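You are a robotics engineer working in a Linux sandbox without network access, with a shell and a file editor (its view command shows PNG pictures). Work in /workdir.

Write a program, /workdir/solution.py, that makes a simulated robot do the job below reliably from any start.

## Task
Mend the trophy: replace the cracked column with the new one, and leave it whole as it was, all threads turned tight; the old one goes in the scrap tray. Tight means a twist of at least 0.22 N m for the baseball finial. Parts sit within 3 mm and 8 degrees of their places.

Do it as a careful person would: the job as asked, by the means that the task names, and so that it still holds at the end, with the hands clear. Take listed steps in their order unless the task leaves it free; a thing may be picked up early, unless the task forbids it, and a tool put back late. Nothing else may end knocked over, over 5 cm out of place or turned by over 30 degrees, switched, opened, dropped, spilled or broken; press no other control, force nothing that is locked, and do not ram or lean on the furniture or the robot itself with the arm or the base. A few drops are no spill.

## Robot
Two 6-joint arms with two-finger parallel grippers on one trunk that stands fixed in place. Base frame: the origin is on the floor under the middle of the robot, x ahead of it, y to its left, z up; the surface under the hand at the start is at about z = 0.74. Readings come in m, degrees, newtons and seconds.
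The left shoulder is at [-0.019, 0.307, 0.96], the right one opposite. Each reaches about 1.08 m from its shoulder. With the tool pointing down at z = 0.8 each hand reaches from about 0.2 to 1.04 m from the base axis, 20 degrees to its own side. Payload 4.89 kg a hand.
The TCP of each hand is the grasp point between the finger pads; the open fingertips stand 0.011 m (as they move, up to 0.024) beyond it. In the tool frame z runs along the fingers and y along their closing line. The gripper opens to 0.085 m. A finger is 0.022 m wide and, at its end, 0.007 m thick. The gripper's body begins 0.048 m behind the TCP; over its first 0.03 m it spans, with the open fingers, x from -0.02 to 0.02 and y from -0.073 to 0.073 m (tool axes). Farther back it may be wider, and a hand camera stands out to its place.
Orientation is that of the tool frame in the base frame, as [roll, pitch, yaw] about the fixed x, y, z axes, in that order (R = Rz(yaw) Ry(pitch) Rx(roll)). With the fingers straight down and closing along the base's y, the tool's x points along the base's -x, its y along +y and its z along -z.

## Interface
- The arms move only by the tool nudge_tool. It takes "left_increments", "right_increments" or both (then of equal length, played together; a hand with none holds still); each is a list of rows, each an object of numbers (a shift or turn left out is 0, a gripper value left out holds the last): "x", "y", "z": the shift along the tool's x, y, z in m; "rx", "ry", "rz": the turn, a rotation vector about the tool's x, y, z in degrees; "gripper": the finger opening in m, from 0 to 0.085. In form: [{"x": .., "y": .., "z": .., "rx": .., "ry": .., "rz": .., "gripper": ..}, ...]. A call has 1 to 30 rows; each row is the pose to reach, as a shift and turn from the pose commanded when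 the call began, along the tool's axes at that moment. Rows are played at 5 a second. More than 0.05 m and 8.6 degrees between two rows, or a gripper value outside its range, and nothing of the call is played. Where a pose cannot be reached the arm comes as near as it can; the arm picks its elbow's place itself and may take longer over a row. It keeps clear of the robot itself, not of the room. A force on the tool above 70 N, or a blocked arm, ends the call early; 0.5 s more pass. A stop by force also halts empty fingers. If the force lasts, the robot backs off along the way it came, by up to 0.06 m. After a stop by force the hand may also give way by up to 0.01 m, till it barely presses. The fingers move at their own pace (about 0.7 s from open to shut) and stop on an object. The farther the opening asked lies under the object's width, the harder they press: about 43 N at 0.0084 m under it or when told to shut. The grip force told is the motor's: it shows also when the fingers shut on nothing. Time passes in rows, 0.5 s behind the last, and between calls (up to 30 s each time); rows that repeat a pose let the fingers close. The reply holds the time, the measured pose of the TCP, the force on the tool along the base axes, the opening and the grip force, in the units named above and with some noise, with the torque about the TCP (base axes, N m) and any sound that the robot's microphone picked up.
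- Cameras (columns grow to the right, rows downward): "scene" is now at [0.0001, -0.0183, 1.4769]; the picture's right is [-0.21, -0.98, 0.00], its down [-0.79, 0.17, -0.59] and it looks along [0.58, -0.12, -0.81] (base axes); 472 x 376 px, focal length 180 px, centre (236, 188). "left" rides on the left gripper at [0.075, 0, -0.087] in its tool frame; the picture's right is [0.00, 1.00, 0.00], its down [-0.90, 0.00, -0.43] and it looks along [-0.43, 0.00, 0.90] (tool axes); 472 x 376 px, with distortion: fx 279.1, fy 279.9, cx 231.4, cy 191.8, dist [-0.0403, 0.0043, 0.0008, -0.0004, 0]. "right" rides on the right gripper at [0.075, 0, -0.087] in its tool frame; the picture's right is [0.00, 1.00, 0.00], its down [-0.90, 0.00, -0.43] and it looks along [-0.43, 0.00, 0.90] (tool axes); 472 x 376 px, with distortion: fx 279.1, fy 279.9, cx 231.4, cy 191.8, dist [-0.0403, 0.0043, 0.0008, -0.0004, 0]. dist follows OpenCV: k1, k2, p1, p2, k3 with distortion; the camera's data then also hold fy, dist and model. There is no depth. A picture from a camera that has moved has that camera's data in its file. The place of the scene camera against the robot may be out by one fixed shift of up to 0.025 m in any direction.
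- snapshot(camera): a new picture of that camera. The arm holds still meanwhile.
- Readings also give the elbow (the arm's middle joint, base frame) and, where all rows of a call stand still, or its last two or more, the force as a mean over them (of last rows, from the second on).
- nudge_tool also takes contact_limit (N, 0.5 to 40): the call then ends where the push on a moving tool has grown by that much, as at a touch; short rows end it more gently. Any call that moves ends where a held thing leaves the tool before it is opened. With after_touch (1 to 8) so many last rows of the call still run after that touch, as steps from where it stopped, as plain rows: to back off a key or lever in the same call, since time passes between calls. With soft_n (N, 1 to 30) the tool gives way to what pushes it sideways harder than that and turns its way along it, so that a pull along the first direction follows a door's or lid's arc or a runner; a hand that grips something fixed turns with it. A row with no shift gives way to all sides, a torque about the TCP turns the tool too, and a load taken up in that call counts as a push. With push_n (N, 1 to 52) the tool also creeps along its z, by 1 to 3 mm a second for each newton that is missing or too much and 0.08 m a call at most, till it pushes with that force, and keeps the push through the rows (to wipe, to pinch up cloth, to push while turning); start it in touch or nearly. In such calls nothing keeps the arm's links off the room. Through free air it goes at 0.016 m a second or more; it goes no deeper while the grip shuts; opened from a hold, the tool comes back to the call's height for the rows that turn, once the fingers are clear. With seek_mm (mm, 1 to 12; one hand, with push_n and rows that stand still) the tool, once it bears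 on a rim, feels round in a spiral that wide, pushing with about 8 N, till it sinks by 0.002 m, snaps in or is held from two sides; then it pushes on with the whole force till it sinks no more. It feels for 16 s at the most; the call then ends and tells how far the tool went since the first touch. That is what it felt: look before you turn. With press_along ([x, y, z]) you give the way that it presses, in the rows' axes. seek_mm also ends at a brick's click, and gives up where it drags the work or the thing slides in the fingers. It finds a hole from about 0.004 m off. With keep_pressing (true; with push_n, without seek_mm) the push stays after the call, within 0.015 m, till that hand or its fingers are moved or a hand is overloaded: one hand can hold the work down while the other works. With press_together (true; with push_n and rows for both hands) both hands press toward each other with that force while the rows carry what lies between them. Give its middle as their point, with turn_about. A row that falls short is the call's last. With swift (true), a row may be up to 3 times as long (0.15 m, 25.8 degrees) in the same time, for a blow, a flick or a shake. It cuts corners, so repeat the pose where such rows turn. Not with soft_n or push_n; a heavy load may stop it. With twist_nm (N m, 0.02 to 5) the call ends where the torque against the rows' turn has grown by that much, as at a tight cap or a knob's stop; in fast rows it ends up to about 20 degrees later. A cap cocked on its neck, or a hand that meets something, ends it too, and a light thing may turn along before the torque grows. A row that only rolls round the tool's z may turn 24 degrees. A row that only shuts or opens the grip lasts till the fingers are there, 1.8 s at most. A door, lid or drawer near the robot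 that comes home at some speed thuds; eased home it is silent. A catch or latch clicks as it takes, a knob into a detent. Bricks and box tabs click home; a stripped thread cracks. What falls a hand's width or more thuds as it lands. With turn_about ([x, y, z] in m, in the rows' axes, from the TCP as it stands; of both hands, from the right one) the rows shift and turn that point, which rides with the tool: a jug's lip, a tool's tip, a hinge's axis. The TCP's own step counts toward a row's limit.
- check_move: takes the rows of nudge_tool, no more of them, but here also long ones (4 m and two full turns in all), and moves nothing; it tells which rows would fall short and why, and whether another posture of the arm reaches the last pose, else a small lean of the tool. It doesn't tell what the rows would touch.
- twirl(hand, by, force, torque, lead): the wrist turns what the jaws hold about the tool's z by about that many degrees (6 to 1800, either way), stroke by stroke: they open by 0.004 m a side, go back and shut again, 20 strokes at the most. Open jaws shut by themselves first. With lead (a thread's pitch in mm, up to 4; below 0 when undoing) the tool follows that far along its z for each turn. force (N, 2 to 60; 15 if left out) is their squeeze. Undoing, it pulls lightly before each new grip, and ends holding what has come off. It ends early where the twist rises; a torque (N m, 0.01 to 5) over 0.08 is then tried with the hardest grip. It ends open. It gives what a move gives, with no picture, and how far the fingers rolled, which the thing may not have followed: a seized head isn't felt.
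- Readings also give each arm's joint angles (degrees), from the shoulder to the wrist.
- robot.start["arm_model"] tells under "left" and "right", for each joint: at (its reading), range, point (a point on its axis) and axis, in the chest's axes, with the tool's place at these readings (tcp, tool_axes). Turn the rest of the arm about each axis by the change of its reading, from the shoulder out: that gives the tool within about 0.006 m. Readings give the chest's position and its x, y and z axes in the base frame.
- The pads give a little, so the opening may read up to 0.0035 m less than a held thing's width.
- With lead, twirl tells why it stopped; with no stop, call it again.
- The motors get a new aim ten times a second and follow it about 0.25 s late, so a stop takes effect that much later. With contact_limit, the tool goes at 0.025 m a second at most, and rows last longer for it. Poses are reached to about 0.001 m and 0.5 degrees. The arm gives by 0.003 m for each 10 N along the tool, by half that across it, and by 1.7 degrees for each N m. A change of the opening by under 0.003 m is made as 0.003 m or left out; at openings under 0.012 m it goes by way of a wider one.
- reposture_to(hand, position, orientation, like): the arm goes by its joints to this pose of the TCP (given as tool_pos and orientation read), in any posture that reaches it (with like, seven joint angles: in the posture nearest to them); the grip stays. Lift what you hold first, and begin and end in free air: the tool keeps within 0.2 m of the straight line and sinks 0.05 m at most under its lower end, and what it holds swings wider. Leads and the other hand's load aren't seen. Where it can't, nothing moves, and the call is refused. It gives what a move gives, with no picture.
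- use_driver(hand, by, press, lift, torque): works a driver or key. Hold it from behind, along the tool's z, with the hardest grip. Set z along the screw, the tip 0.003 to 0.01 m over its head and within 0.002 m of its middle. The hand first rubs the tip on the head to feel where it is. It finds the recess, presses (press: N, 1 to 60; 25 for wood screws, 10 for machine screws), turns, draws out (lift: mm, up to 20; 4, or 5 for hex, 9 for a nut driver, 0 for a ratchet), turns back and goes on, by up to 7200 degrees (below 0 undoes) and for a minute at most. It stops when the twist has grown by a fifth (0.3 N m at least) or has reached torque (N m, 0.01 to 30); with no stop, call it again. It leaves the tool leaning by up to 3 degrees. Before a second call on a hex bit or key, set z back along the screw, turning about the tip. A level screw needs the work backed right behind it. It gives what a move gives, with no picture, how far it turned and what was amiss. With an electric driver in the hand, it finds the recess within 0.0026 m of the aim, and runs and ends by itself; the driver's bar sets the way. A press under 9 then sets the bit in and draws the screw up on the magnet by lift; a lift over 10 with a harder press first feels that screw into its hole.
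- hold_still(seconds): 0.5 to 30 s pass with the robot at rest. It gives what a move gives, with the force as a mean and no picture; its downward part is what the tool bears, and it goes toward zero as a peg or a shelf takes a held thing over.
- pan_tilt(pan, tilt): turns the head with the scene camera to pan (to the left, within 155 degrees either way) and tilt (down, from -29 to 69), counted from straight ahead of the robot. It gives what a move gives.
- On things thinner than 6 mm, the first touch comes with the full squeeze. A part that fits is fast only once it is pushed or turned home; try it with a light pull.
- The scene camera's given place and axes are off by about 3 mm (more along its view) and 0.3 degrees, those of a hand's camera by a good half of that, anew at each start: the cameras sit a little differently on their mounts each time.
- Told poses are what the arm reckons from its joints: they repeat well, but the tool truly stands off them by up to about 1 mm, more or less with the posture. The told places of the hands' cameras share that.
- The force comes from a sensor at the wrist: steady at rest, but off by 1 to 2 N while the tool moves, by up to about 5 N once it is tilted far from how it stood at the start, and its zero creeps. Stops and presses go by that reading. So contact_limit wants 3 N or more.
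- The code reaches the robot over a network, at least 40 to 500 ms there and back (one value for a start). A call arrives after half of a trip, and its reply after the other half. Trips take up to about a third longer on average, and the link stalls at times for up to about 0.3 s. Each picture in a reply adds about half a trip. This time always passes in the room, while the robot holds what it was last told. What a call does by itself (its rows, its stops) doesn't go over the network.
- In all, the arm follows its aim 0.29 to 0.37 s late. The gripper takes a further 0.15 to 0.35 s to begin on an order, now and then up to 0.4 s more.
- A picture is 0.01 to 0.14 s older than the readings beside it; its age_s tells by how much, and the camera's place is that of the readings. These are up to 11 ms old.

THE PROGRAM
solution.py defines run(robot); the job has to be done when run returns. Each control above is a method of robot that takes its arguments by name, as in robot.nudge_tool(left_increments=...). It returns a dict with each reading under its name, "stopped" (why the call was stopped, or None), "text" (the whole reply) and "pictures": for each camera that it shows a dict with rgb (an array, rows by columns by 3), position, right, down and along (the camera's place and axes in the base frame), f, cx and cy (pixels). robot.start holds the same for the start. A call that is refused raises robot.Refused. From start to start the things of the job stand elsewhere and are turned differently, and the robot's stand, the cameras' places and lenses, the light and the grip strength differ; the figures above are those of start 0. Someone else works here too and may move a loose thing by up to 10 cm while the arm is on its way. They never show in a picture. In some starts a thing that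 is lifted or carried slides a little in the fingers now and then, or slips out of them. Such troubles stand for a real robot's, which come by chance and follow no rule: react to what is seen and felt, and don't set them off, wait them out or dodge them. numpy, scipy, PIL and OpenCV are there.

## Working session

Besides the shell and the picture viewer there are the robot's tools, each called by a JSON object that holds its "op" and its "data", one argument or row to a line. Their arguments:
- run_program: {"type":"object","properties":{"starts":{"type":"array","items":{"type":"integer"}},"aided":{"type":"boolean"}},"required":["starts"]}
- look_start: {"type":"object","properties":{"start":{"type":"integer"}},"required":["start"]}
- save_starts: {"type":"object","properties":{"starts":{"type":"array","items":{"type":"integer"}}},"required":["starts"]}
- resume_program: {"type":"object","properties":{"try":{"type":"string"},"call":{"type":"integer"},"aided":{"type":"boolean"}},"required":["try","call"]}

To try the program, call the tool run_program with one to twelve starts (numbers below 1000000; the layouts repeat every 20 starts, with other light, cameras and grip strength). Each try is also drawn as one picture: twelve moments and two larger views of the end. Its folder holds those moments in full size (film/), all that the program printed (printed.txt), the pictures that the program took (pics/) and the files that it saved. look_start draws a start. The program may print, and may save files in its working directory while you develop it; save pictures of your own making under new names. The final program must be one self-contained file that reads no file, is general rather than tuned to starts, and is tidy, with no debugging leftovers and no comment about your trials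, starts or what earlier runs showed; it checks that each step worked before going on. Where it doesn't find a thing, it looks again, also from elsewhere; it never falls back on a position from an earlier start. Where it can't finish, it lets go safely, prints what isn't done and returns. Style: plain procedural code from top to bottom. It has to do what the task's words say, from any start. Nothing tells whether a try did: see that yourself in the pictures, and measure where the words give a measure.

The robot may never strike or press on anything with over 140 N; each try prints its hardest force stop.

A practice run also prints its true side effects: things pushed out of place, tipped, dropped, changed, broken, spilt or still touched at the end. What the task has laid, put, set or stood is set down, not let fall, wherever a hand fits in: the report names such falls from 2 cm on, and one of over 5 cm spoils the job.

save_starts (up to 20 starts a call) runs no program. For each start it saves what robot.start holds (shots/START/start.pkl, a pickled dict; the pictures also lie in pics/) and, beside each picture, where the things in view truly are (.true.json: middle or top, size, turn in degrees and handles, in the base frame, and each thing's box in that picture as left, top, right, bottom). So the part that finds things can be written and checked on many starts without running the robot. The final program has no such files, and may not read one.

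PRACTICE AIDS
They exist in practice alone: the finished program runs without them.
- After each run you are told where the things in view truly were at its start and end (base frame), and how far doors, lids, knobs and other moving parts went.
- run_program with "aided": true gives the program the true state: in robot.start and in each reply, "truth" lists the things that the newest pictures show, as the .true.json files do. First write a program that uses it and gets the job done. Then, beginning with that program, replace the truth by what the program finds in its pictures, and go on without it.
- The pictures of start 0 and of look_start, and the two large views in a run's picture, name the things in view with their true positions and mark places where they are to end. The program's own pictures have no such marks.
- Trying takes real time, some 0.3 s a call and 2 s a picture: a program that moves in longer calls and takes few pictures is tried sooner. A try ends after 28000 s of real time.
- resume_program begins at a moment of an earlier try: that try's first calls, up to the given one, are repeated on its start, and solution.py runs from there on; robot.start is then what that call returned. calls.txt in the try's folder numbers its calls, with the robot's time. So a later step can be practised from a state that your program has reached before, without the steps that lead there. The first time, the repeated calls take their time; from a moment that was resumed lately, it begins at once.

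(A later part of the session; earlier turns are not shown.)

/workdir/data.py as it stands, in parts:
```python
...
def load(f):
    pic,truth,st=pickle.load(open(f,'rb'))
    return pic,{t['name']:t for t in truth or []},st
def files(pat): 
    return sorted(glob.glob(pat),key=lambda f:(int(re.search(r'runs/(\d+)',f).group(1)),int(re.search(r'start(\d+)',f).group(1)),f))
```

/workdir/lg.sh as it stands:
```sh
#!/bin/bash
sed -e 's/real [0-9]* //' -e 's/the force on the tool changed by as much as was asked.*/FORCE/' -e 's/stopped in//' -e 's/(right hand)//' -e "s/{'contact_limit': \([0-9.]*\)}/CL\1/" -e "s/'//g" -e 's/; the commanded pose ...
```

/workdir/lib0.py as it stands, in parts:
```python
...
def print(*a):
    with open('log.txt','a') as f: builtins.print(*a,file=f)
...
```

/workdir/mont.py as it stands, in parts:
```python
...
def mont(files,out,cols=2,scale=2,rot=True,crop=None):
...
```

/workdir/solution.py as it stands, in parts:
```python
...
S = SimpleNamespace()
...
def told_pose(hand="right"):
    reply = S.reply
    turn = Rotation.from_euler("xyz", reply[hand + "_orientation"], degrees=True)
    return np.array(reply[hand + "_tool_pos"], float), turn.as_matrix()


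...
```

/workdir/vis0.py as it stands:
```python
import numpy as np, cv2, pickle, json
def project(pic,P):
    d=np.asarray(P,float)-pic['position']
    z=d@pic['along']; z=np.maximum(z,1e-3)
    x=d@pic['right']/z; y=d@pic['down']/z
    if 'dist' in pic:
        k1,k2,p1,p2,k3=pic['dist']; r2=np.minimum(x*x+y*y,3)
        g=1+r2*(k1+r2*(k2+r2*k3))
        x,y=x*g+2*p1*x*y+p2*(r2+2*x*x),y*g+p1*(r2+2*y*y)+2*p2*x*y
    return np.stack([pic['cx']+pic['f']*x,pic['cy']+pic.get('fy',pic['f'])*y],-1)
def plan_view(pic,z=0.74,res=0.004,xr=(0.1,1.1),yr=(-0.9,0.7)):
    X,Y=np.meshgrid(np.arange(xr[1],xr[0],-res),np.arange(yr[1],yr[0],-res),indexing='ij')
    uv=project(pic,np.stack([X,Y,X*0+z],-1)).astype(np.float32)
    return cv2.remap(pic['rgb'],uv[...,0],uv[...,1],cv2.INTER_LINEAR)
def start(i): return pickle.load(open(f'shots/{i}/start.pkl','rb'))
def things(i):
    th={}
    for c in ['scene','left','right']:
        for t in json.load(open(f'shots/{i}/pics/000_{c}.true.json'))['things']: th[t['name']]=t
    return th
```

View /workdir/start0/pics/000_scene.png

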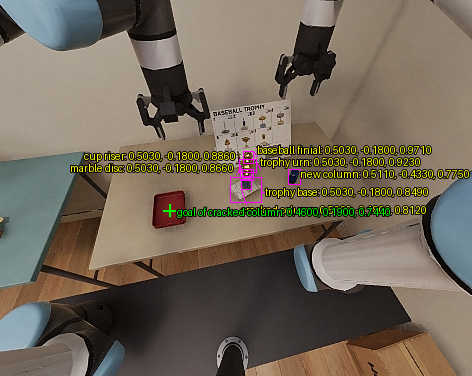

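```bash
cd /workdir; python3 - <<'E'
import glob,mont
fs=[glob.glob(f'runs/007_start0/{n:03d}_*')[0] for n in (2,3,5,9,12,14,17,19,29,34,36,38,40,41,47,50,58,59,61,62)]
mont.mont(fs,'my/a.png',4,1,True)
E
python3 -c "
import pickle,numpy as np
OUT,M=pickle.load(open('/workdir/ba.pkl','rb'))
print(OUT)
for k,v in M.items(): print(k,(v[:3]*1000).round(1),np.degrees(v[3:]).round(2))
"
```

```text
{'column': ('blue', [(6.3410676708545095, -0.03416899298265719), (20.00197933629119, -0.03416899298265719), (20.922838241072245, 1.0386287838927675), (20.922838241072245, 3.6848237860240896), (20.922838241072245, 8.050435521968808), (20.922838241072245, 61.76972554410296), (20.922838241072245, 65.95046223263093), (20.922838241072245, 68.96137121610724), (20.00197933629119, 70.03416899298266), (6.3410676708545095, 70.03416899298266)]), 'column ring': ('gold', [(6.429100144929669, 0), (21.420289365522763, 0), (24.778507279748744, 2.0665227463485953), (24.778507279748744, 10.01622041688182), (23.397346126318705, 11.51749865433839), (17.00000000000002, 12.194021528531914), (6.429100144929669, 12.194021528531914)]), 'marble disc': ('white', [(6.328609488195165, 0), (26.693089091976017, 0), (28.879618716931834, 1.5881024714291756), (28.879618716931834, 12.635043949511097), (27.320653956519212, 14.253792217085808), (6.328609488195165, 14.253792217085808)]), 'cup riser': ('gold', [(6.3644727649665, 0.18800844938707517), (19.799965824369558, 0.18800844938707517), (19.799965824369558, 9.047781404889786), (10.795873896534827, 14.072713548436104), (10.795873896534827, 22.5883179580849), (14.921177859024514, 24.14844020509836), (14.921177859024514, 26.092261346804797), (6.3644727649665, 26.092261346804797)]), 'trophy urn': ('gold', [(6.469288846179169, 0), (15.001161205003248, 0), (15.001161205003248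, 0.4349344359779062), (11.872725702097469, 5.5), (18.46667723729617, 11), (24.734448997595962, 21), (26.774479361100315, 31), (28.302346682247396, 38.227967087652466), (20, 43.61436008227523), (12, 47.452368466351686), (9, 48.45109429010087), (6.469288846179169, 48.45109429010087)]), 'baseball finial': ('gold', [(3, 0.4204004764873196), (12.826097604718454, 0.4204004764873196), (12.826097604718454, 9.013963251041831), (8.199535198862302, 12.274909384570499), (np.float64(7.477242750621023), np.float64(14.870201969355517)), (np.float64(10.980956501555681), np.float64(17.032604037418956)), (np.float64(13.890002364446337), np.float64(19.94626924125629)), (np.float64(16.04684250010172), np.float64(23.45340958371191)), (np.float64(17.3346743724097), np.float64(27.36409773557487)), (np.float64(17.68375612786666), np.float64(31.466552449579737)), (np.float64(17.07518342874546), np.float64(35.5386074617742)), (np.float64(15.54191320750062), np.float64(39.359742787969466)), (np.float64(13.166978901532534), np.float64(42.72302686678136)), (np.float64(10.0789938213277), np.float64(45.446322828825515)), (np.float64(6.445186164693535), np.float64(47.382152022489194)), (np.float64(2.4623428622059476), np.float64(48.42568064226131))]), 'cup': ('gold', [(25.884038024853208, 32), (25.884038024853208, 34.1290981730611), (22.521705805828024, 37)]), 'rod': (None, [(2.861360143014909, 37), (2.861360143014909, 195.92204163408095), (2.861360143014909, 217.5968208924129), (1.8613601430149092, 218.5968208924129)])}
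007_start0 [0.6 0.2 1.1] [-0.03 -0.06  0.06]
007_start1 [ 0.5  1.  -1.5] [-0.15  0.09  0.04]
007_start10 [-0.8 -0.2 -2. ] [-0.11  0.02 -0.  ]
007_start11 [ 0.1  0.7 -2.4] [ 0.01  0.08 -0.03]
007_start2 [-2.3  0.7 -3.8] [0.09 0.1  0.05]
007_start3 [-0.1  1.6 -0.7] [-0.04  0.04  0.05]
007_start4 [-1.6 -0.6 -2.9] [ 0.06  0.04 -0.15]
007_start5 [ 1.3  0.5 -4. ] [-0.09  0.01  0.04]
007_start6 [-2.1  0.3  0.2] [-0.08  0.12 -0.09]
007_start7 [-1.3  0.3  1.3] [-0.19 -0.09 -0.02]
007_start8 [ 0.3 -0.5 -0.7] [-0.23 -0.05  0.05]
007_start9 [2.3 0.3 2.1] [-0.08  0.09  0.02]
```

View /workdir/my/a.png

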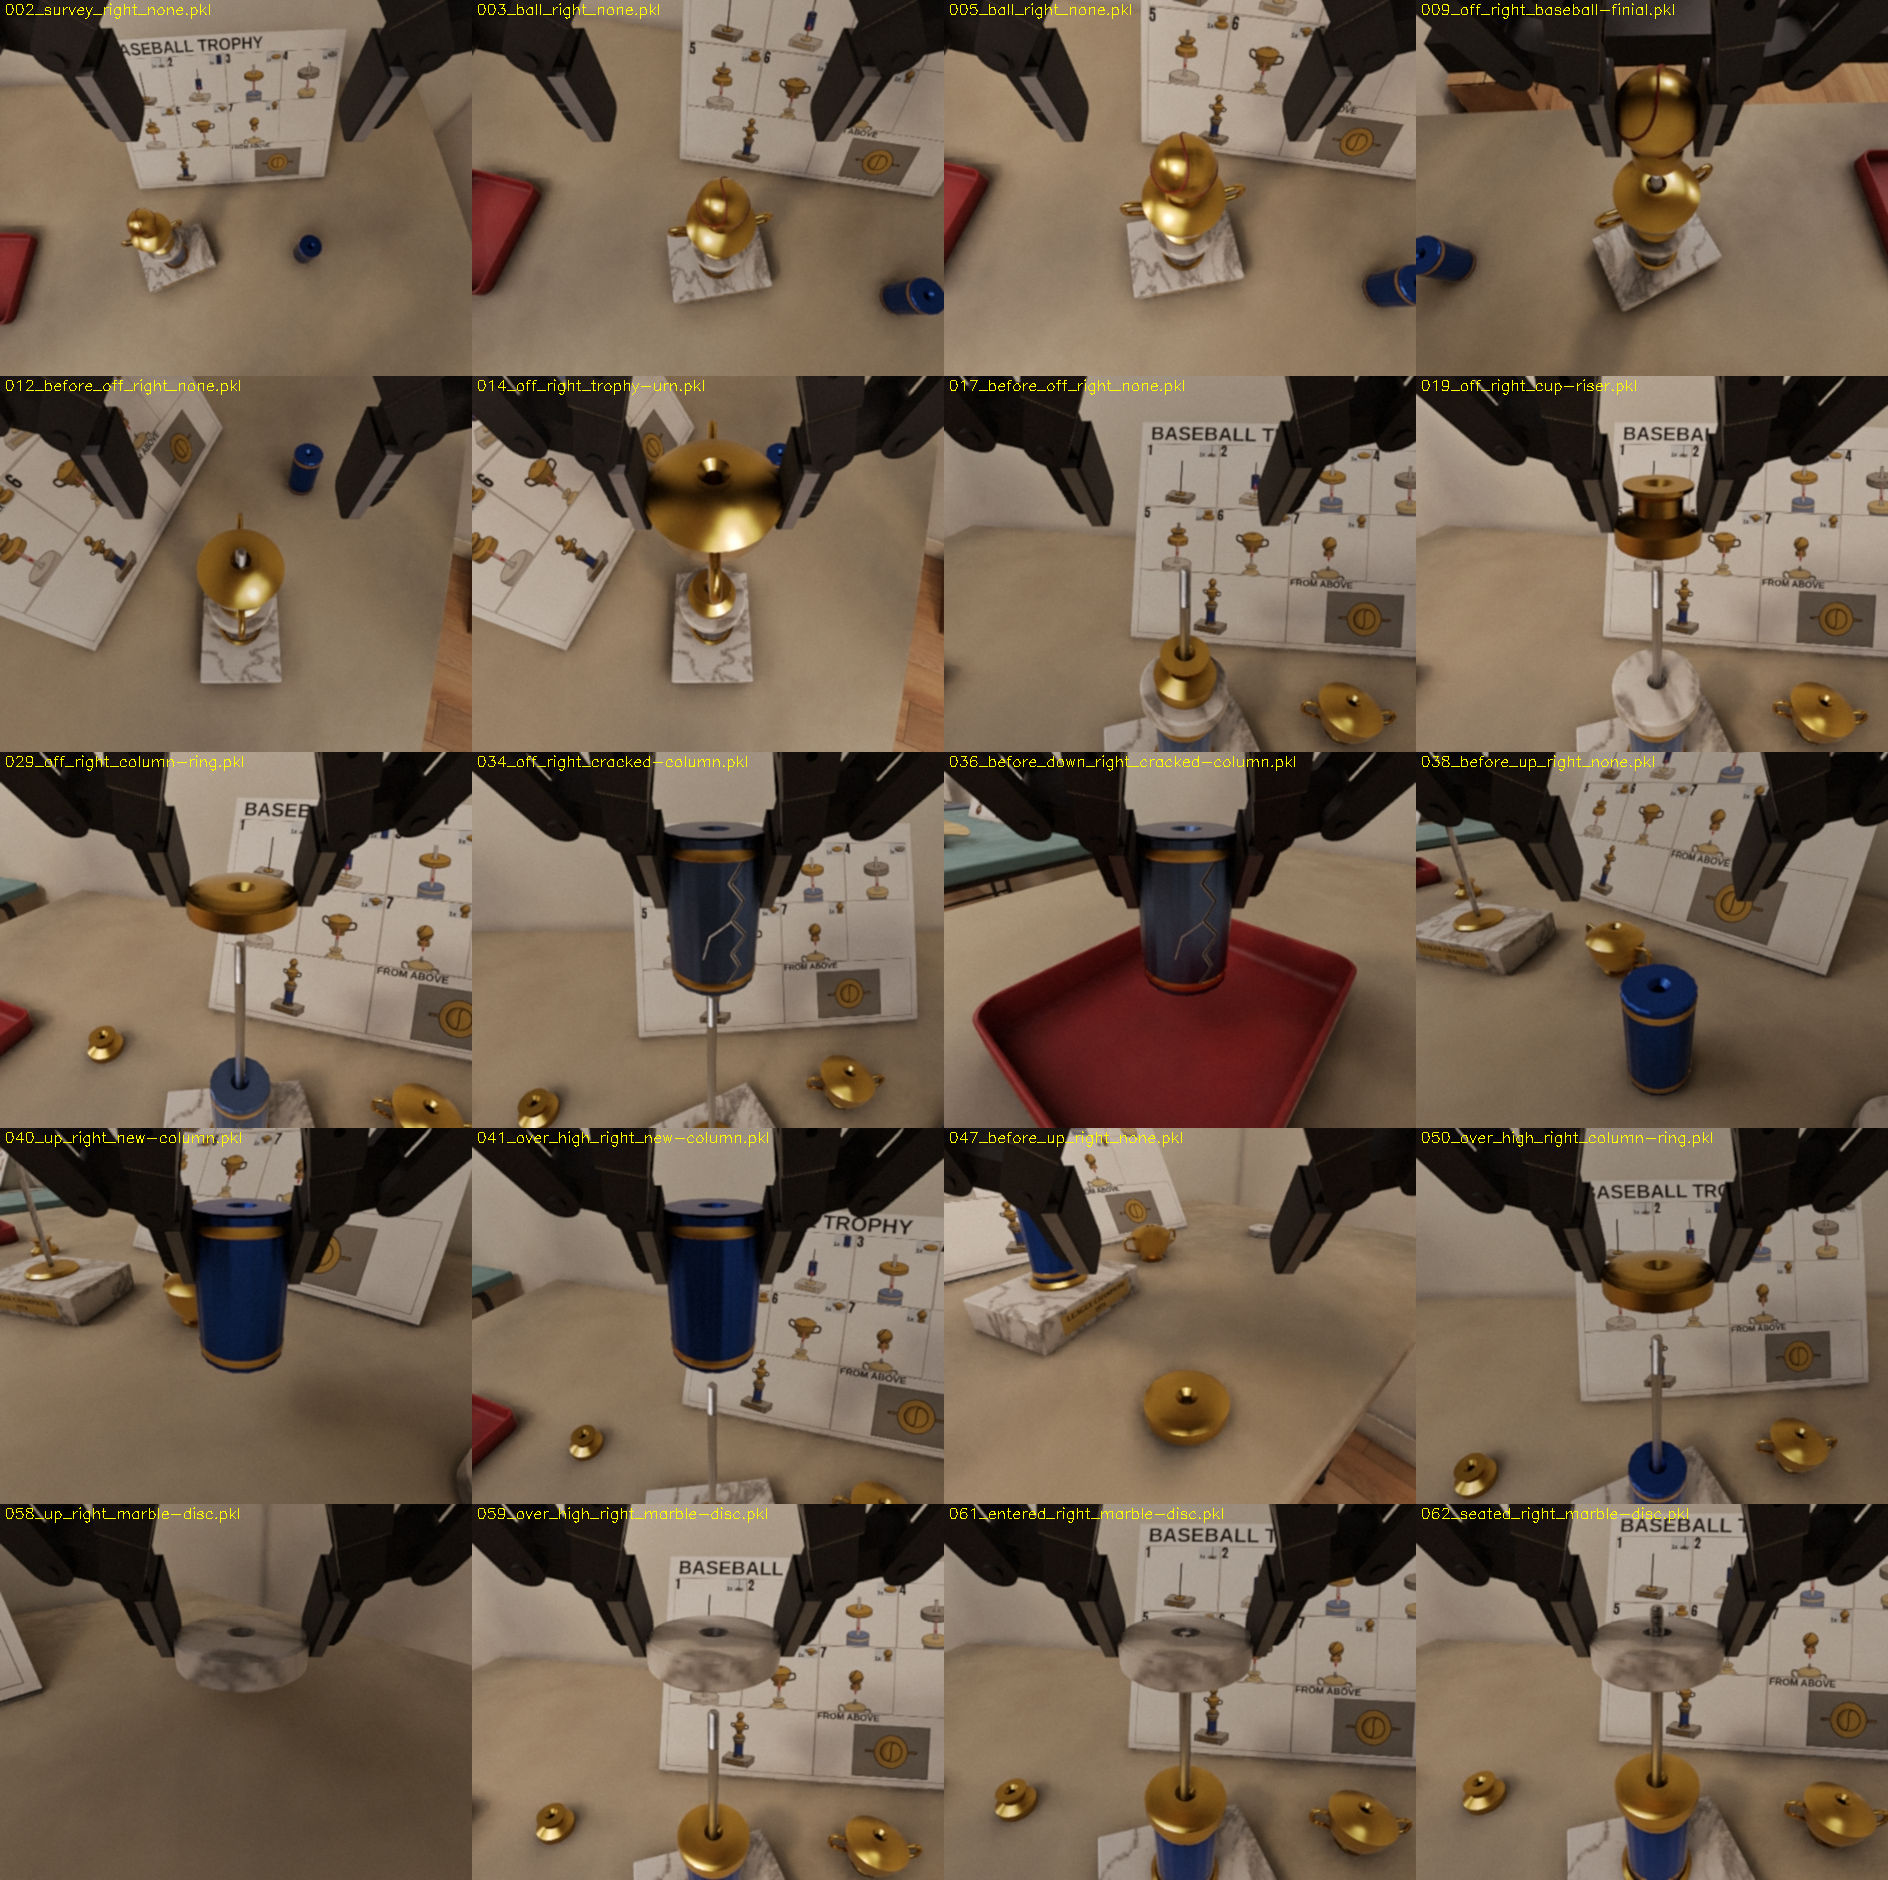

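```bash
cd /workdir; cat > t2.py <<'E'
exec(open('vlib.py').read())
import vis0
print(sorted({round(vis0.things(i)['trophy base']['centre'][2],4) for i in range(20)}))
for i in range(20):
    th=vis0.things(i); b=th['trophy base']; print(i,b['centre'][:2],b['yaw'],'urn',th.get('trophy urn',{}).get('yaw'),'new',th['new column']['centre'],'tray',th['scrap']['top'])
d=[]
for f in data.files('runs/007_start[0-3]/*_right_*.pkl'):
    pic,T,st=data.load(f); S.reply=st['reply']; p,a=told_pose()
    A=np.array([pic['right'],pic['down'],pic['along']]).T
    d.append(np.r_[a.T@(pic['position']-p)*1000,Rotation.from_matrix(a.T@A).as_euler('zxy',degrees=True)])
d=np.array(d); print(np.median(d,0),d.std(0),np.abs(d-np.median(d,0)).max(0)); print({k:v for k,v in pic.items() if k!='rgb'})
E
python3 t2.py; sed -n '/^def rel/,/^import pickle/p' runs/008_start0/solution.py | head -120; python3 -c "import mujoco" 2>&1 | tail -1
```

```text
[0.849]
0 [0.503, -0.18] -67.0 urn -67.0 new [0.511, -0.433, 0.775] tray [0.46, 0.19, 0.744]
1 [0.313, -0.101] -121.0 urn -121.0 new [0.529, -0.001, 0.775] tray [0.41, 0.24, 0.744]
2 [0.504, -0.028] -77.0 urn -77.0 new [0.396, -0.395, 0.775] tray [0.41, 0.24, 0.744]
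3 [0.453, -0.159] -98.0 urn -98.0 new [0.353, -0.371, 0.775] tray [0.41, 0.24, 0.744]
4 [0.407, -0.303] -23.0 urn -23.0 new [0.572, -0.429, 0.775] tray [0.46, 0.19, 0.744]
5 [0.604, -0.21] -114.0 urn -114.0 new [0.448, -0.094, 0.775] tray [0.46, 0.24, 0.744]
6 [0.449, -0.081] -135.0 urn -135.0 new [0.43, -0.262, 0.775] tray [0.46, 0.29, 0.744]
7 [0.35, -0.32] -56.0 urn -56.0 new [0.475, -0.258, 0.775] tray [0.41, 0.09, 0.744]
8 [0.536, -0.069] -122.0 urn -122.0 new [0.368, -0.292, 0.775] tray [0.46, 0.19, 0.744]
9 [0.518, -0.105] -113.0 urn -113.0 new [0.335, -0.24, 0.775] tray [0.46, 0.24, 0.744]
10 [0.544, -0.128] -113.0 urn -113.0 new [0.44, -0.251, 0.775] tray [0.51, 0.29, 0.744]
11 [0.383, -0.188] -15.0 urn -15.0 new [0.473, -0.419, 0.775] tray [0.41, 0.19, 0.744]
12 [0.431, -0.166] -86.0 urn -86.0 new [0.543, -0.146, 0.775] tray [0.467, 0.046, 0.744]
13 [0.399, -0.188] -132.0 urn -132.0 new [0.383, -0.331, 0.775] tray [0.41, 0.19, 0.744]
14 [0.52, -0.251] -134.0 urn -134.0 new [0.472, -0.516, 0.775] tray [0.46, 0.14, 0.744]
15 [0.605, -0.171] -110.0 urn -110.0 new [0.473, -0.172, 0.775] tray [0.46, 0.14, 0.744]
16 [0.528, -0.223] -115.0 urn -115.0 new [0.389, -0.073, 0.775] tray [0.41, 0.19, 0.744]
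17 [0.552, -0.211] -127.0 urn -127.0 new [0.41, -0.066, 0.775] tray [0.41, 0.19, 0.744]
18 [0.56, -0.208] -76.0 urn -76.0 new [0.518, -0.348, 0.775] tray [0.46, 0.14, 0.744]
19 [0.476, -0.239] -86.0 urn -86.0 new [0.433, -0.485, 0.775] tray [0.51, 0.14, 0.744]
[ 7.51821846e+01  1.21903735e-01 -8.70141611e+01  9.00211876e+01
 -3.21266645e-02 -2.54619381e+01] [0.42951139 0.4209788  0.27580035 0.06188926 0.066195   0.06441663] [1.26229013 1.23161442 0.81652635 0.19564161 0.18200354 0.17333303]
{'position': array([ 0.3437, -0.1982,  1.0081]), 'right': array([-0.344 ,  0.939 ,  0.0019]), 'down': array([0.4662, 0.169 , 0.8684]), 'along': array([ 0.815 ,  0.2997, -0.4959]), 'f': 279.1, 'cx': 231.4, 'cy': 191.8, 'fy': 279.9, 'dist': array([-0.0403,  0.0043,  0.0008, -0.0004,  0.    ]), 'model': 'radial', 'age_s': 0.049}
```

```bash
cd /workdir; grep -n "def run" runs/008_start0/solution.py; awk '/^def run/{c++} c>=1' runs/008_start0/solution.py | sed -n '36,130p'
```

```text
784:def run(robot):
822:def run(robot):
    for i in range(n):
        play([row()] * 2)

def run(robot):
    S.robot, S.reply = robot, robot.start
    S.arm, S.aim = measure_arm(robot.start), told_pose()
    S.leaflet = S.tray = S.trophy = S.free = S.held = None
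    S.loose, S.stack = {}, ["cracked column"] + ORDER[1:]
    survey(); park_left()
    locate_trophy(robot.start)
    x = round(S.trophy[0], 3)
    name = "baseball finial"
    destructive = x in (0.449, 0.503)
    push = x in (0.449, 0.453, 0.407)
    position = np.array([*S.trophy[:2], TABLE + 0.285])
    travel(np.r_[position, heading_for(position, -160 if destructive else 165), 0.0], 0.06)
    pose = grip_pose(name, seat(name), pose_of(*S.aim)[3])
    trim(np.r_[pose[:2], told_pose()[0][2]])
    look("A"); poll(2)
    shift_by((pose[2] - told_pose()[0][2]) * UP, 0.01)
    trim(pose[:3])
    close_on(name)
    opt = dict(push_n=15) if push else {}
    if push: play([row()] * 3, **opt)
    else: play([row((0, 0, 0.005))] * 2)
    poll(2)
    if destructive:
        for i in range(26):
            play([row((0, 0, PITCH * 8 / 360), (0, 0, 8))], **opt)
            poll(1)
            if "crack" in S.reply["text"] or abs(S.reply["right_wrist_torque"][2]) > 1.5: break
        set_opening(0.06); shift_by(0.06 * UP); look("B")
        return
    for i in range(4):
        play([row(turn=(0, 0, -8))], **opt); poll(1)
    roll_by(-298, -PITCH * 330 / 360, **opt)
    poll(1)
    play([row((0, 0, -0.0045))] * 2)
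    for stroke in range(6):
        set_opening(0.046)
        roll_by(330)
        S.aim = told_pose()
        trim(pose[:3] + (stroke + 1) * PITCH * 330 / 360 * UP)
        close_on(name)
        roll_by(-330, -PITCH * 330 / 360)
    shift_by(0.02 * UP, 0.005)
    look("B")
    poll(1)
    shift_by(-0.03 * UP, 0.002, contact_limit=3)
    poll(1)
    for stroke in range(10):
        z = told_pose()[0][2]
        LOG("stroke", stroke, z - pose[2])
        late = z - pose[2] < 0.0022
        force = 15 if late else 5
        opt = dict(push_n=force) if push else {}
        if push: play([row()] * 2, **opt)
        else: play([row((0, 0, force * 0.0003))] * 2)
        if late:
            stop = roll_by(330, 0 if push else PITCH * 330 / 360, 12, twist_nm=0.15, **opt)
        else:
            stop = roll_by(330, 0 if push else PITCH * 330 / 360, twist_nm=0.2, **opt)
        poll(2)
        tight = False
        if stop:
            if not push: play([row((0, 0, 0.0003 * (15 - S.reply["right_mean force"][2])))] * 2)
            for i in range(12):
                if S.reply["right_joint angles"][6] > 165: break
                play([row(turn=(0, 0, 8))], **(dict(push_n=15) if push else {}))
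                a = abs(S.reply["right_wrist_torque"][2])
                poll(1)
                if min(a, abs(S.reply["right_wrist_torque"][2])) > 0.42:
                    tight = True
                    break
        play([row((0, 0, -0.0003 * S.reply["right_mean force"][2]))] * 2)
        set_opening(0.046)
        if tight: break
        S.aim = told_pose()
        roll_by(-165 - S.reply["right_joint angles"][6])
        trim(np.r_[pose[:2], told_pose()[0][2]])
        close_on(name)
    shift_by(0.06 * UP); look("C")


import pickle as _pickle, time as _time
_D = SimpleNamespace(n=0, seen={}, t0=_time.time(), calls=0)
def LOG(*a):
    with open("log.txt", "a") as f:
        print(*[np.round(x, 4).tolist() if isinstance(x, (np.ndarray, float, np.floating)) else x for x in a], file=f)
def _truth(reply):
    out = []
    for t in reply.get("truth", []):
        if "centre" not in t: continue
        now = (*t["centre"], t["yaw"], t["tilt"])
        if _D.seen.get(t["name"]) != now:
```

```bash
cd /workdir; python3 -c "import mujoco; print(mujoco.__version__)"; python3 -m pip list 2>/dev/null | head -40; grep -v "^      |" runs/008_start3/log.txt | ./lg.sh 260 | tail -42
```

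```text
3.10.0
  play 203.5 2 {} {push_n: 5} | [0.453, -0.1589, 0.9855, -177.6997, 0.1] F [-0.67, -1.16, 5.26] T [0.02, 0.1, -0.01] w 0.034 37.8 j7 -165.1 err [-0.2, 0.0, 0.2] 
  play 207.8 15 {rz: 330.0} {twist_nm: 0.2, push_n: 5} | [0.453, -0.159, 0.9844, -147.7997, 0.1] F [0.0, 0.0, 3.4] T [-0.03, 0.09, 0.03] w 0.034 37.8 j7 165.0 err [-0.2, -0.1, -0.9] 
      = finial [0.453, -0.159, 0.972] y-127.0 t0
  play 209.2 2 {}  | [0.453, -0.159, 0.9844, -147.7997, 0.1] F [0.06, 0.12, 3.33] T [-0.02, 0.09, -0.02] w 0.034 37.6 j7 165.0 err [-0.2, -0.1, -0.9] 
  play 210.5 2 {}  | [0.453, -0.159, 0.9844, -147.8997, 0.1] F [0.1, 0.04, 3.28] T [-0.02, 0.11, 0.0] w 0.034 37.7 j7 165.0 err [-0.2, -0.1, -0.9] 
  play 211.8 2 {z: -0.001}  | [0.453, -0.159, 0.9844, -147.7997, 0.1] F [0.7, 0.5, 0.5] T [-0.04, 0.08, 0.03] w 0.034 37.6 j7 165.0 err [-0.2, -0.1, -1.9] 
  play 213.6 1 {gripper: 0.046}  | [0.453, -0.159, 0.9844, -147.7997, 0.1] F [0.57, 0.29, 0.25] T [-0.03, 0.09, -0.01] w 0.0462 0.1 j7 165.0 err [-0.2, -0.1, -1.9] 
  play 217.5 15 {rz: -330.0}  | [0.4527, -0.1589, 0.9838, -177.7997, 0.2] F [0.4, 0.5, 0.7] T [-0.06, 0.07, 0.0] w 0.0462 0.1 j7 -165.0 err [-0.3, 0.1, -0.6] 
  play 219.5 2 {gripper: 0.023}  | [0.4527, -0.1591, 0.9839, -177.4993, 0.2] F [0.34, -0.46, 0.98] T [-0.07, 0.04, -0.01] w 0.0344 39.6 j7 -165.3 err [-0.3, -0.1, -0.5] 
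width baseball finial 0.0344
stroke 6 0.0019
  play 220.8 2 {} {push_n: 15} | [0.4527, -0.1591, 0.9839, -177.5, 0.0] F [-1.8, -1.45, 11.84] T [-0.05, 0.08, -0.03] w 0.0344 40.0 j7 -165.3 err [-0.3, -0.1, -0.5] 
  play 225.2 28 {rz: 330.0} {twist_nm: 0.15, push_n: 15} | [0.453, -0.1591, 0.9825, -5.6026, 0.5] F [0.8, 0.3, 1.1] T [-0.33, 0.03, -0.12] w 0.0344 39.4 j7 22.9 err [0.0, 0.0, 0.0] STOP  row 18 : the torque grew by the amount asked
      = column ring [0.453, -0.159, 0.853] y-98.0 t0; finial [0.453, -0.159, 0.971] y48.0 t0
  play 226.6 2 {}  | [0.453, -0.1591, 0.9825, -5.5014, 0.4] F [1.96, -0.08, 0.74] T [0.2, 0.09, -0.07] w 0.0344 39.5 j7 22.7 err [0.0, 0.0, 0.0] 
      = column ring [0.453, -0.159, 0.853] y-97.0 t0
  play 227.9 2 {}  | [0.453, -0.159, 0.9825, -5.5021, 0.4] F [2.09, 0.21, 0.28] T [0.26, 0.17, -0.11] w 0.0344 40.4 j7 22.8 err [0.0, 0.1, 0.0] 
  play 229.0 1 {rz: 8.0} {push_n: 15} | [0.4532, -0.1591, 0.9822, -12.8049, 0.7] F [-0.9, -0.9, 11.6] T [-0.18, 0.08, 0.28] w 0.034 39.1 j7 30.2 err [0.2, 0.0, -0.3] 
      = finial [0.453, -0.159, 0.971] y42.0 t0
  play 230.4 2 {}  | [0.4532, -0.1591, 0.9822, -13.0037, 0.7] F [-0.75, -0.67, 11.49] T [-0.1, 0.14, 0.14] w 0.034 39.4 j7 30.4 err [0.2, 0.0, -0.3] 
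  play 231.5 1 {rz: 8.0} {push_n: 15} | [0.4535, -0.1592, 0.9819, -20.5031, 0.6] F [-2.4, -1.2, 14.0] T [-0.24, -0.09, 0.38] w 0.034 39.3 j7 37.9 err [0.5, -0.1, -0.6] 
      = finial [0.453, -0.159, 0.971] y37.0 t0
  play 232.9 2 {}  | [0.4535, -0.1592, 0.9819, -20.7031, 0.6] F [-2.26, -0.6, 13.87] T [-0.26, -0.08, 0.31] w 0.034 38.7 j7 38.1 err [0.5, -0.1, -0.6] 
  play 234.0 1 {rz: 8.0} {push_n: 15} | [0.4536, -0.1593, 0.9815, -28.5035, 0.5] F [-0.7, -1.1, 12.2] T [-0.23, 0.08, 0.51] w 0.034 39.5 j7 45.9 err [0.6, -0.2, -1.0] 
      = finial [0.453, -0.159, 0.971] y32.0 t0
  play 235.4 2 {}  | [0.4536, -0.1594, 0.9814, -28.8026, 0.5] F [-1.29, -1.1, 12.41] T [-0.26, 0.05, 0.4] w 0.034 38.5 j7 46.1 err [0.6, -0.3, -1.1] 
      = column ring [0.453, -0.159, 0.853] y-98.0 t0; finial [0.453, -0.159, 0.971] y31.0 t0
  play 236.5 1 {rz: 8.0} {push_n: 15} | [0.4538, -0.1594, 0.9807, -36.3021, 0.6] F [-1.6, -1.5, 13.7] T [-0.27, 0.12, 0.45] w 0.0344 39.8 j7 53.6 err [0.8, -0.3, -1.8] 
      = finial [0.453, -0.159, 0.971] y29.0 t0
  play 237.8 2 {}  | [0.4538, -0.1594, 0.9807, -36.5009, 0.5] F [-1.31, -1.19, 13.31] T [-0.25, 0.12, 0.36] w 0.0344 38.9 j7 53.8 err [0.8, -0.3, -1.8] 
      = disc [0.453, -0.159, 0.866] y-98.0 t0
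  play 239.0 1 {rz: 8.0} {push_n: 15} | [0.4534, -0.1592, 0.9794, -44.6, 0.6] F [-1.1, 0.4, 11.9] T [-0.3, 0.2, 0.32] w 0.034 38.9 j7 61.9 err [0.4, -0.1, -3.1] 
  play 240.3 2 {}  | [0.4534, -0.1592, 0.9794, -44.7, 0.5] F [-0.99, -0.04, 12.0] T [-0.23, 0.18, 0.21] w 0.034 39.1 j7 62.0 err [0.4, -0.1, -3.1] 
  play 241.5 1 {rz: 8.0} {push_n: 15} | [0.4532, -0.1595, 0.9782, -52.2979, 0.4] F [-1.1, -1.2, 10.9] T [-0.06, 0.17, 0.6] w 0.034 39.4 j7 69.4 err [0.2, -0.4, -4.3] 
      = finial [0.453, -0.159, 0.971] y28.0 t0
  play 242.8 2 {}  | [0.4532, -0.1595, 0.9782, -52.5979, 0.4] F [-1.33, -1.45, 11.13] T [-0.18, 0.14, 0.46] w 0.034 39.2 j7 69.7 err [0.2, -0.4, -4.3] 
      = riser [0.453, -0.159, 0.886] y-98.0 t0
  play 244.2 2 {z: -0.0033}  | [0.4532, -0.1595, 0.9782, -52.6979, 0.4] F [1.8, -0.4, 2.2] T [-0.15, 0.17, 0.36] w 0.034 39.2 j7 69.9 err [0.2, -0.4, -7.6] 
      = urn [0.453, -0.159, 0.923] y-98.0 t0
  play 245.7 1 {gripper: 0.046}  | [0.4533, -0.1593, 0.9771, -53.2986, 0.4] F [0.51, -0.21, 1.72] T [0.01, 0.09, 0.0] w 0.0462 0.1 j7 70.5 err [0.3, -0.2, -8.7] 
  play 247.1 2 {x: -0.0006, y: 0.0002, z: -0.06}  | [0.4532, -0.1596, 1.0371, -53.2979, 0.4] F [0.4, 0.4, 0.0] T [-0.07, 0.07, 0.01] w 0.0462 0.1 j7 70.5 err [0.2, -0.5, -8.7] 
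LOOK 003_C_right_baseball-finial
```

```bash
cd /tmp; for g in osmesa egl; do MUJOCO_GL=$g timeout 60 python3 -c "
import mujoco,time
m=mujoco.MjModel.from_xml_string('<mujoco><worldbody><light pos=\"0 0 1\"/><geom type=\"sphere\" size=\".1\"/></worldbody></mujoco>'); d=mujoco.MjData(m); mujoco.mj_forward(m,d)
r=mujoco.Renderer(m,376,472); t=time.time()
for i in range(5): r.update_scene(d); im=r.render()
print('$g',im.shape,im.max(),(time.time()-t)/5)" 2>&1 | tail -1; done; which gcc g++ cc; python3 -c "import numba" 2>&1 | tail -1; python3 -V
```

```text
AttributeError: 'NoneType' object has no attribute 'glGetError'
AttributeError: 'NoneType' object has no attribute 'eglQueryString'
ModuleNotFoundError: No module named 'numba'
Python 3.13.15which: no gcc in (/usr/local/sbin:/usr/local/bin:/usr/sbin:/usr/bin:/sbin:/bin)
which: no g++ in (/usr/local/sbin:/usr/local/bin:/usr/sbin:/usr/bin:/sbin:/bin)
which: no cc in (/usr/local/sbin:/usr/local/bin:/usr/sbin:/usr/bin:/sbin:/bin)
```

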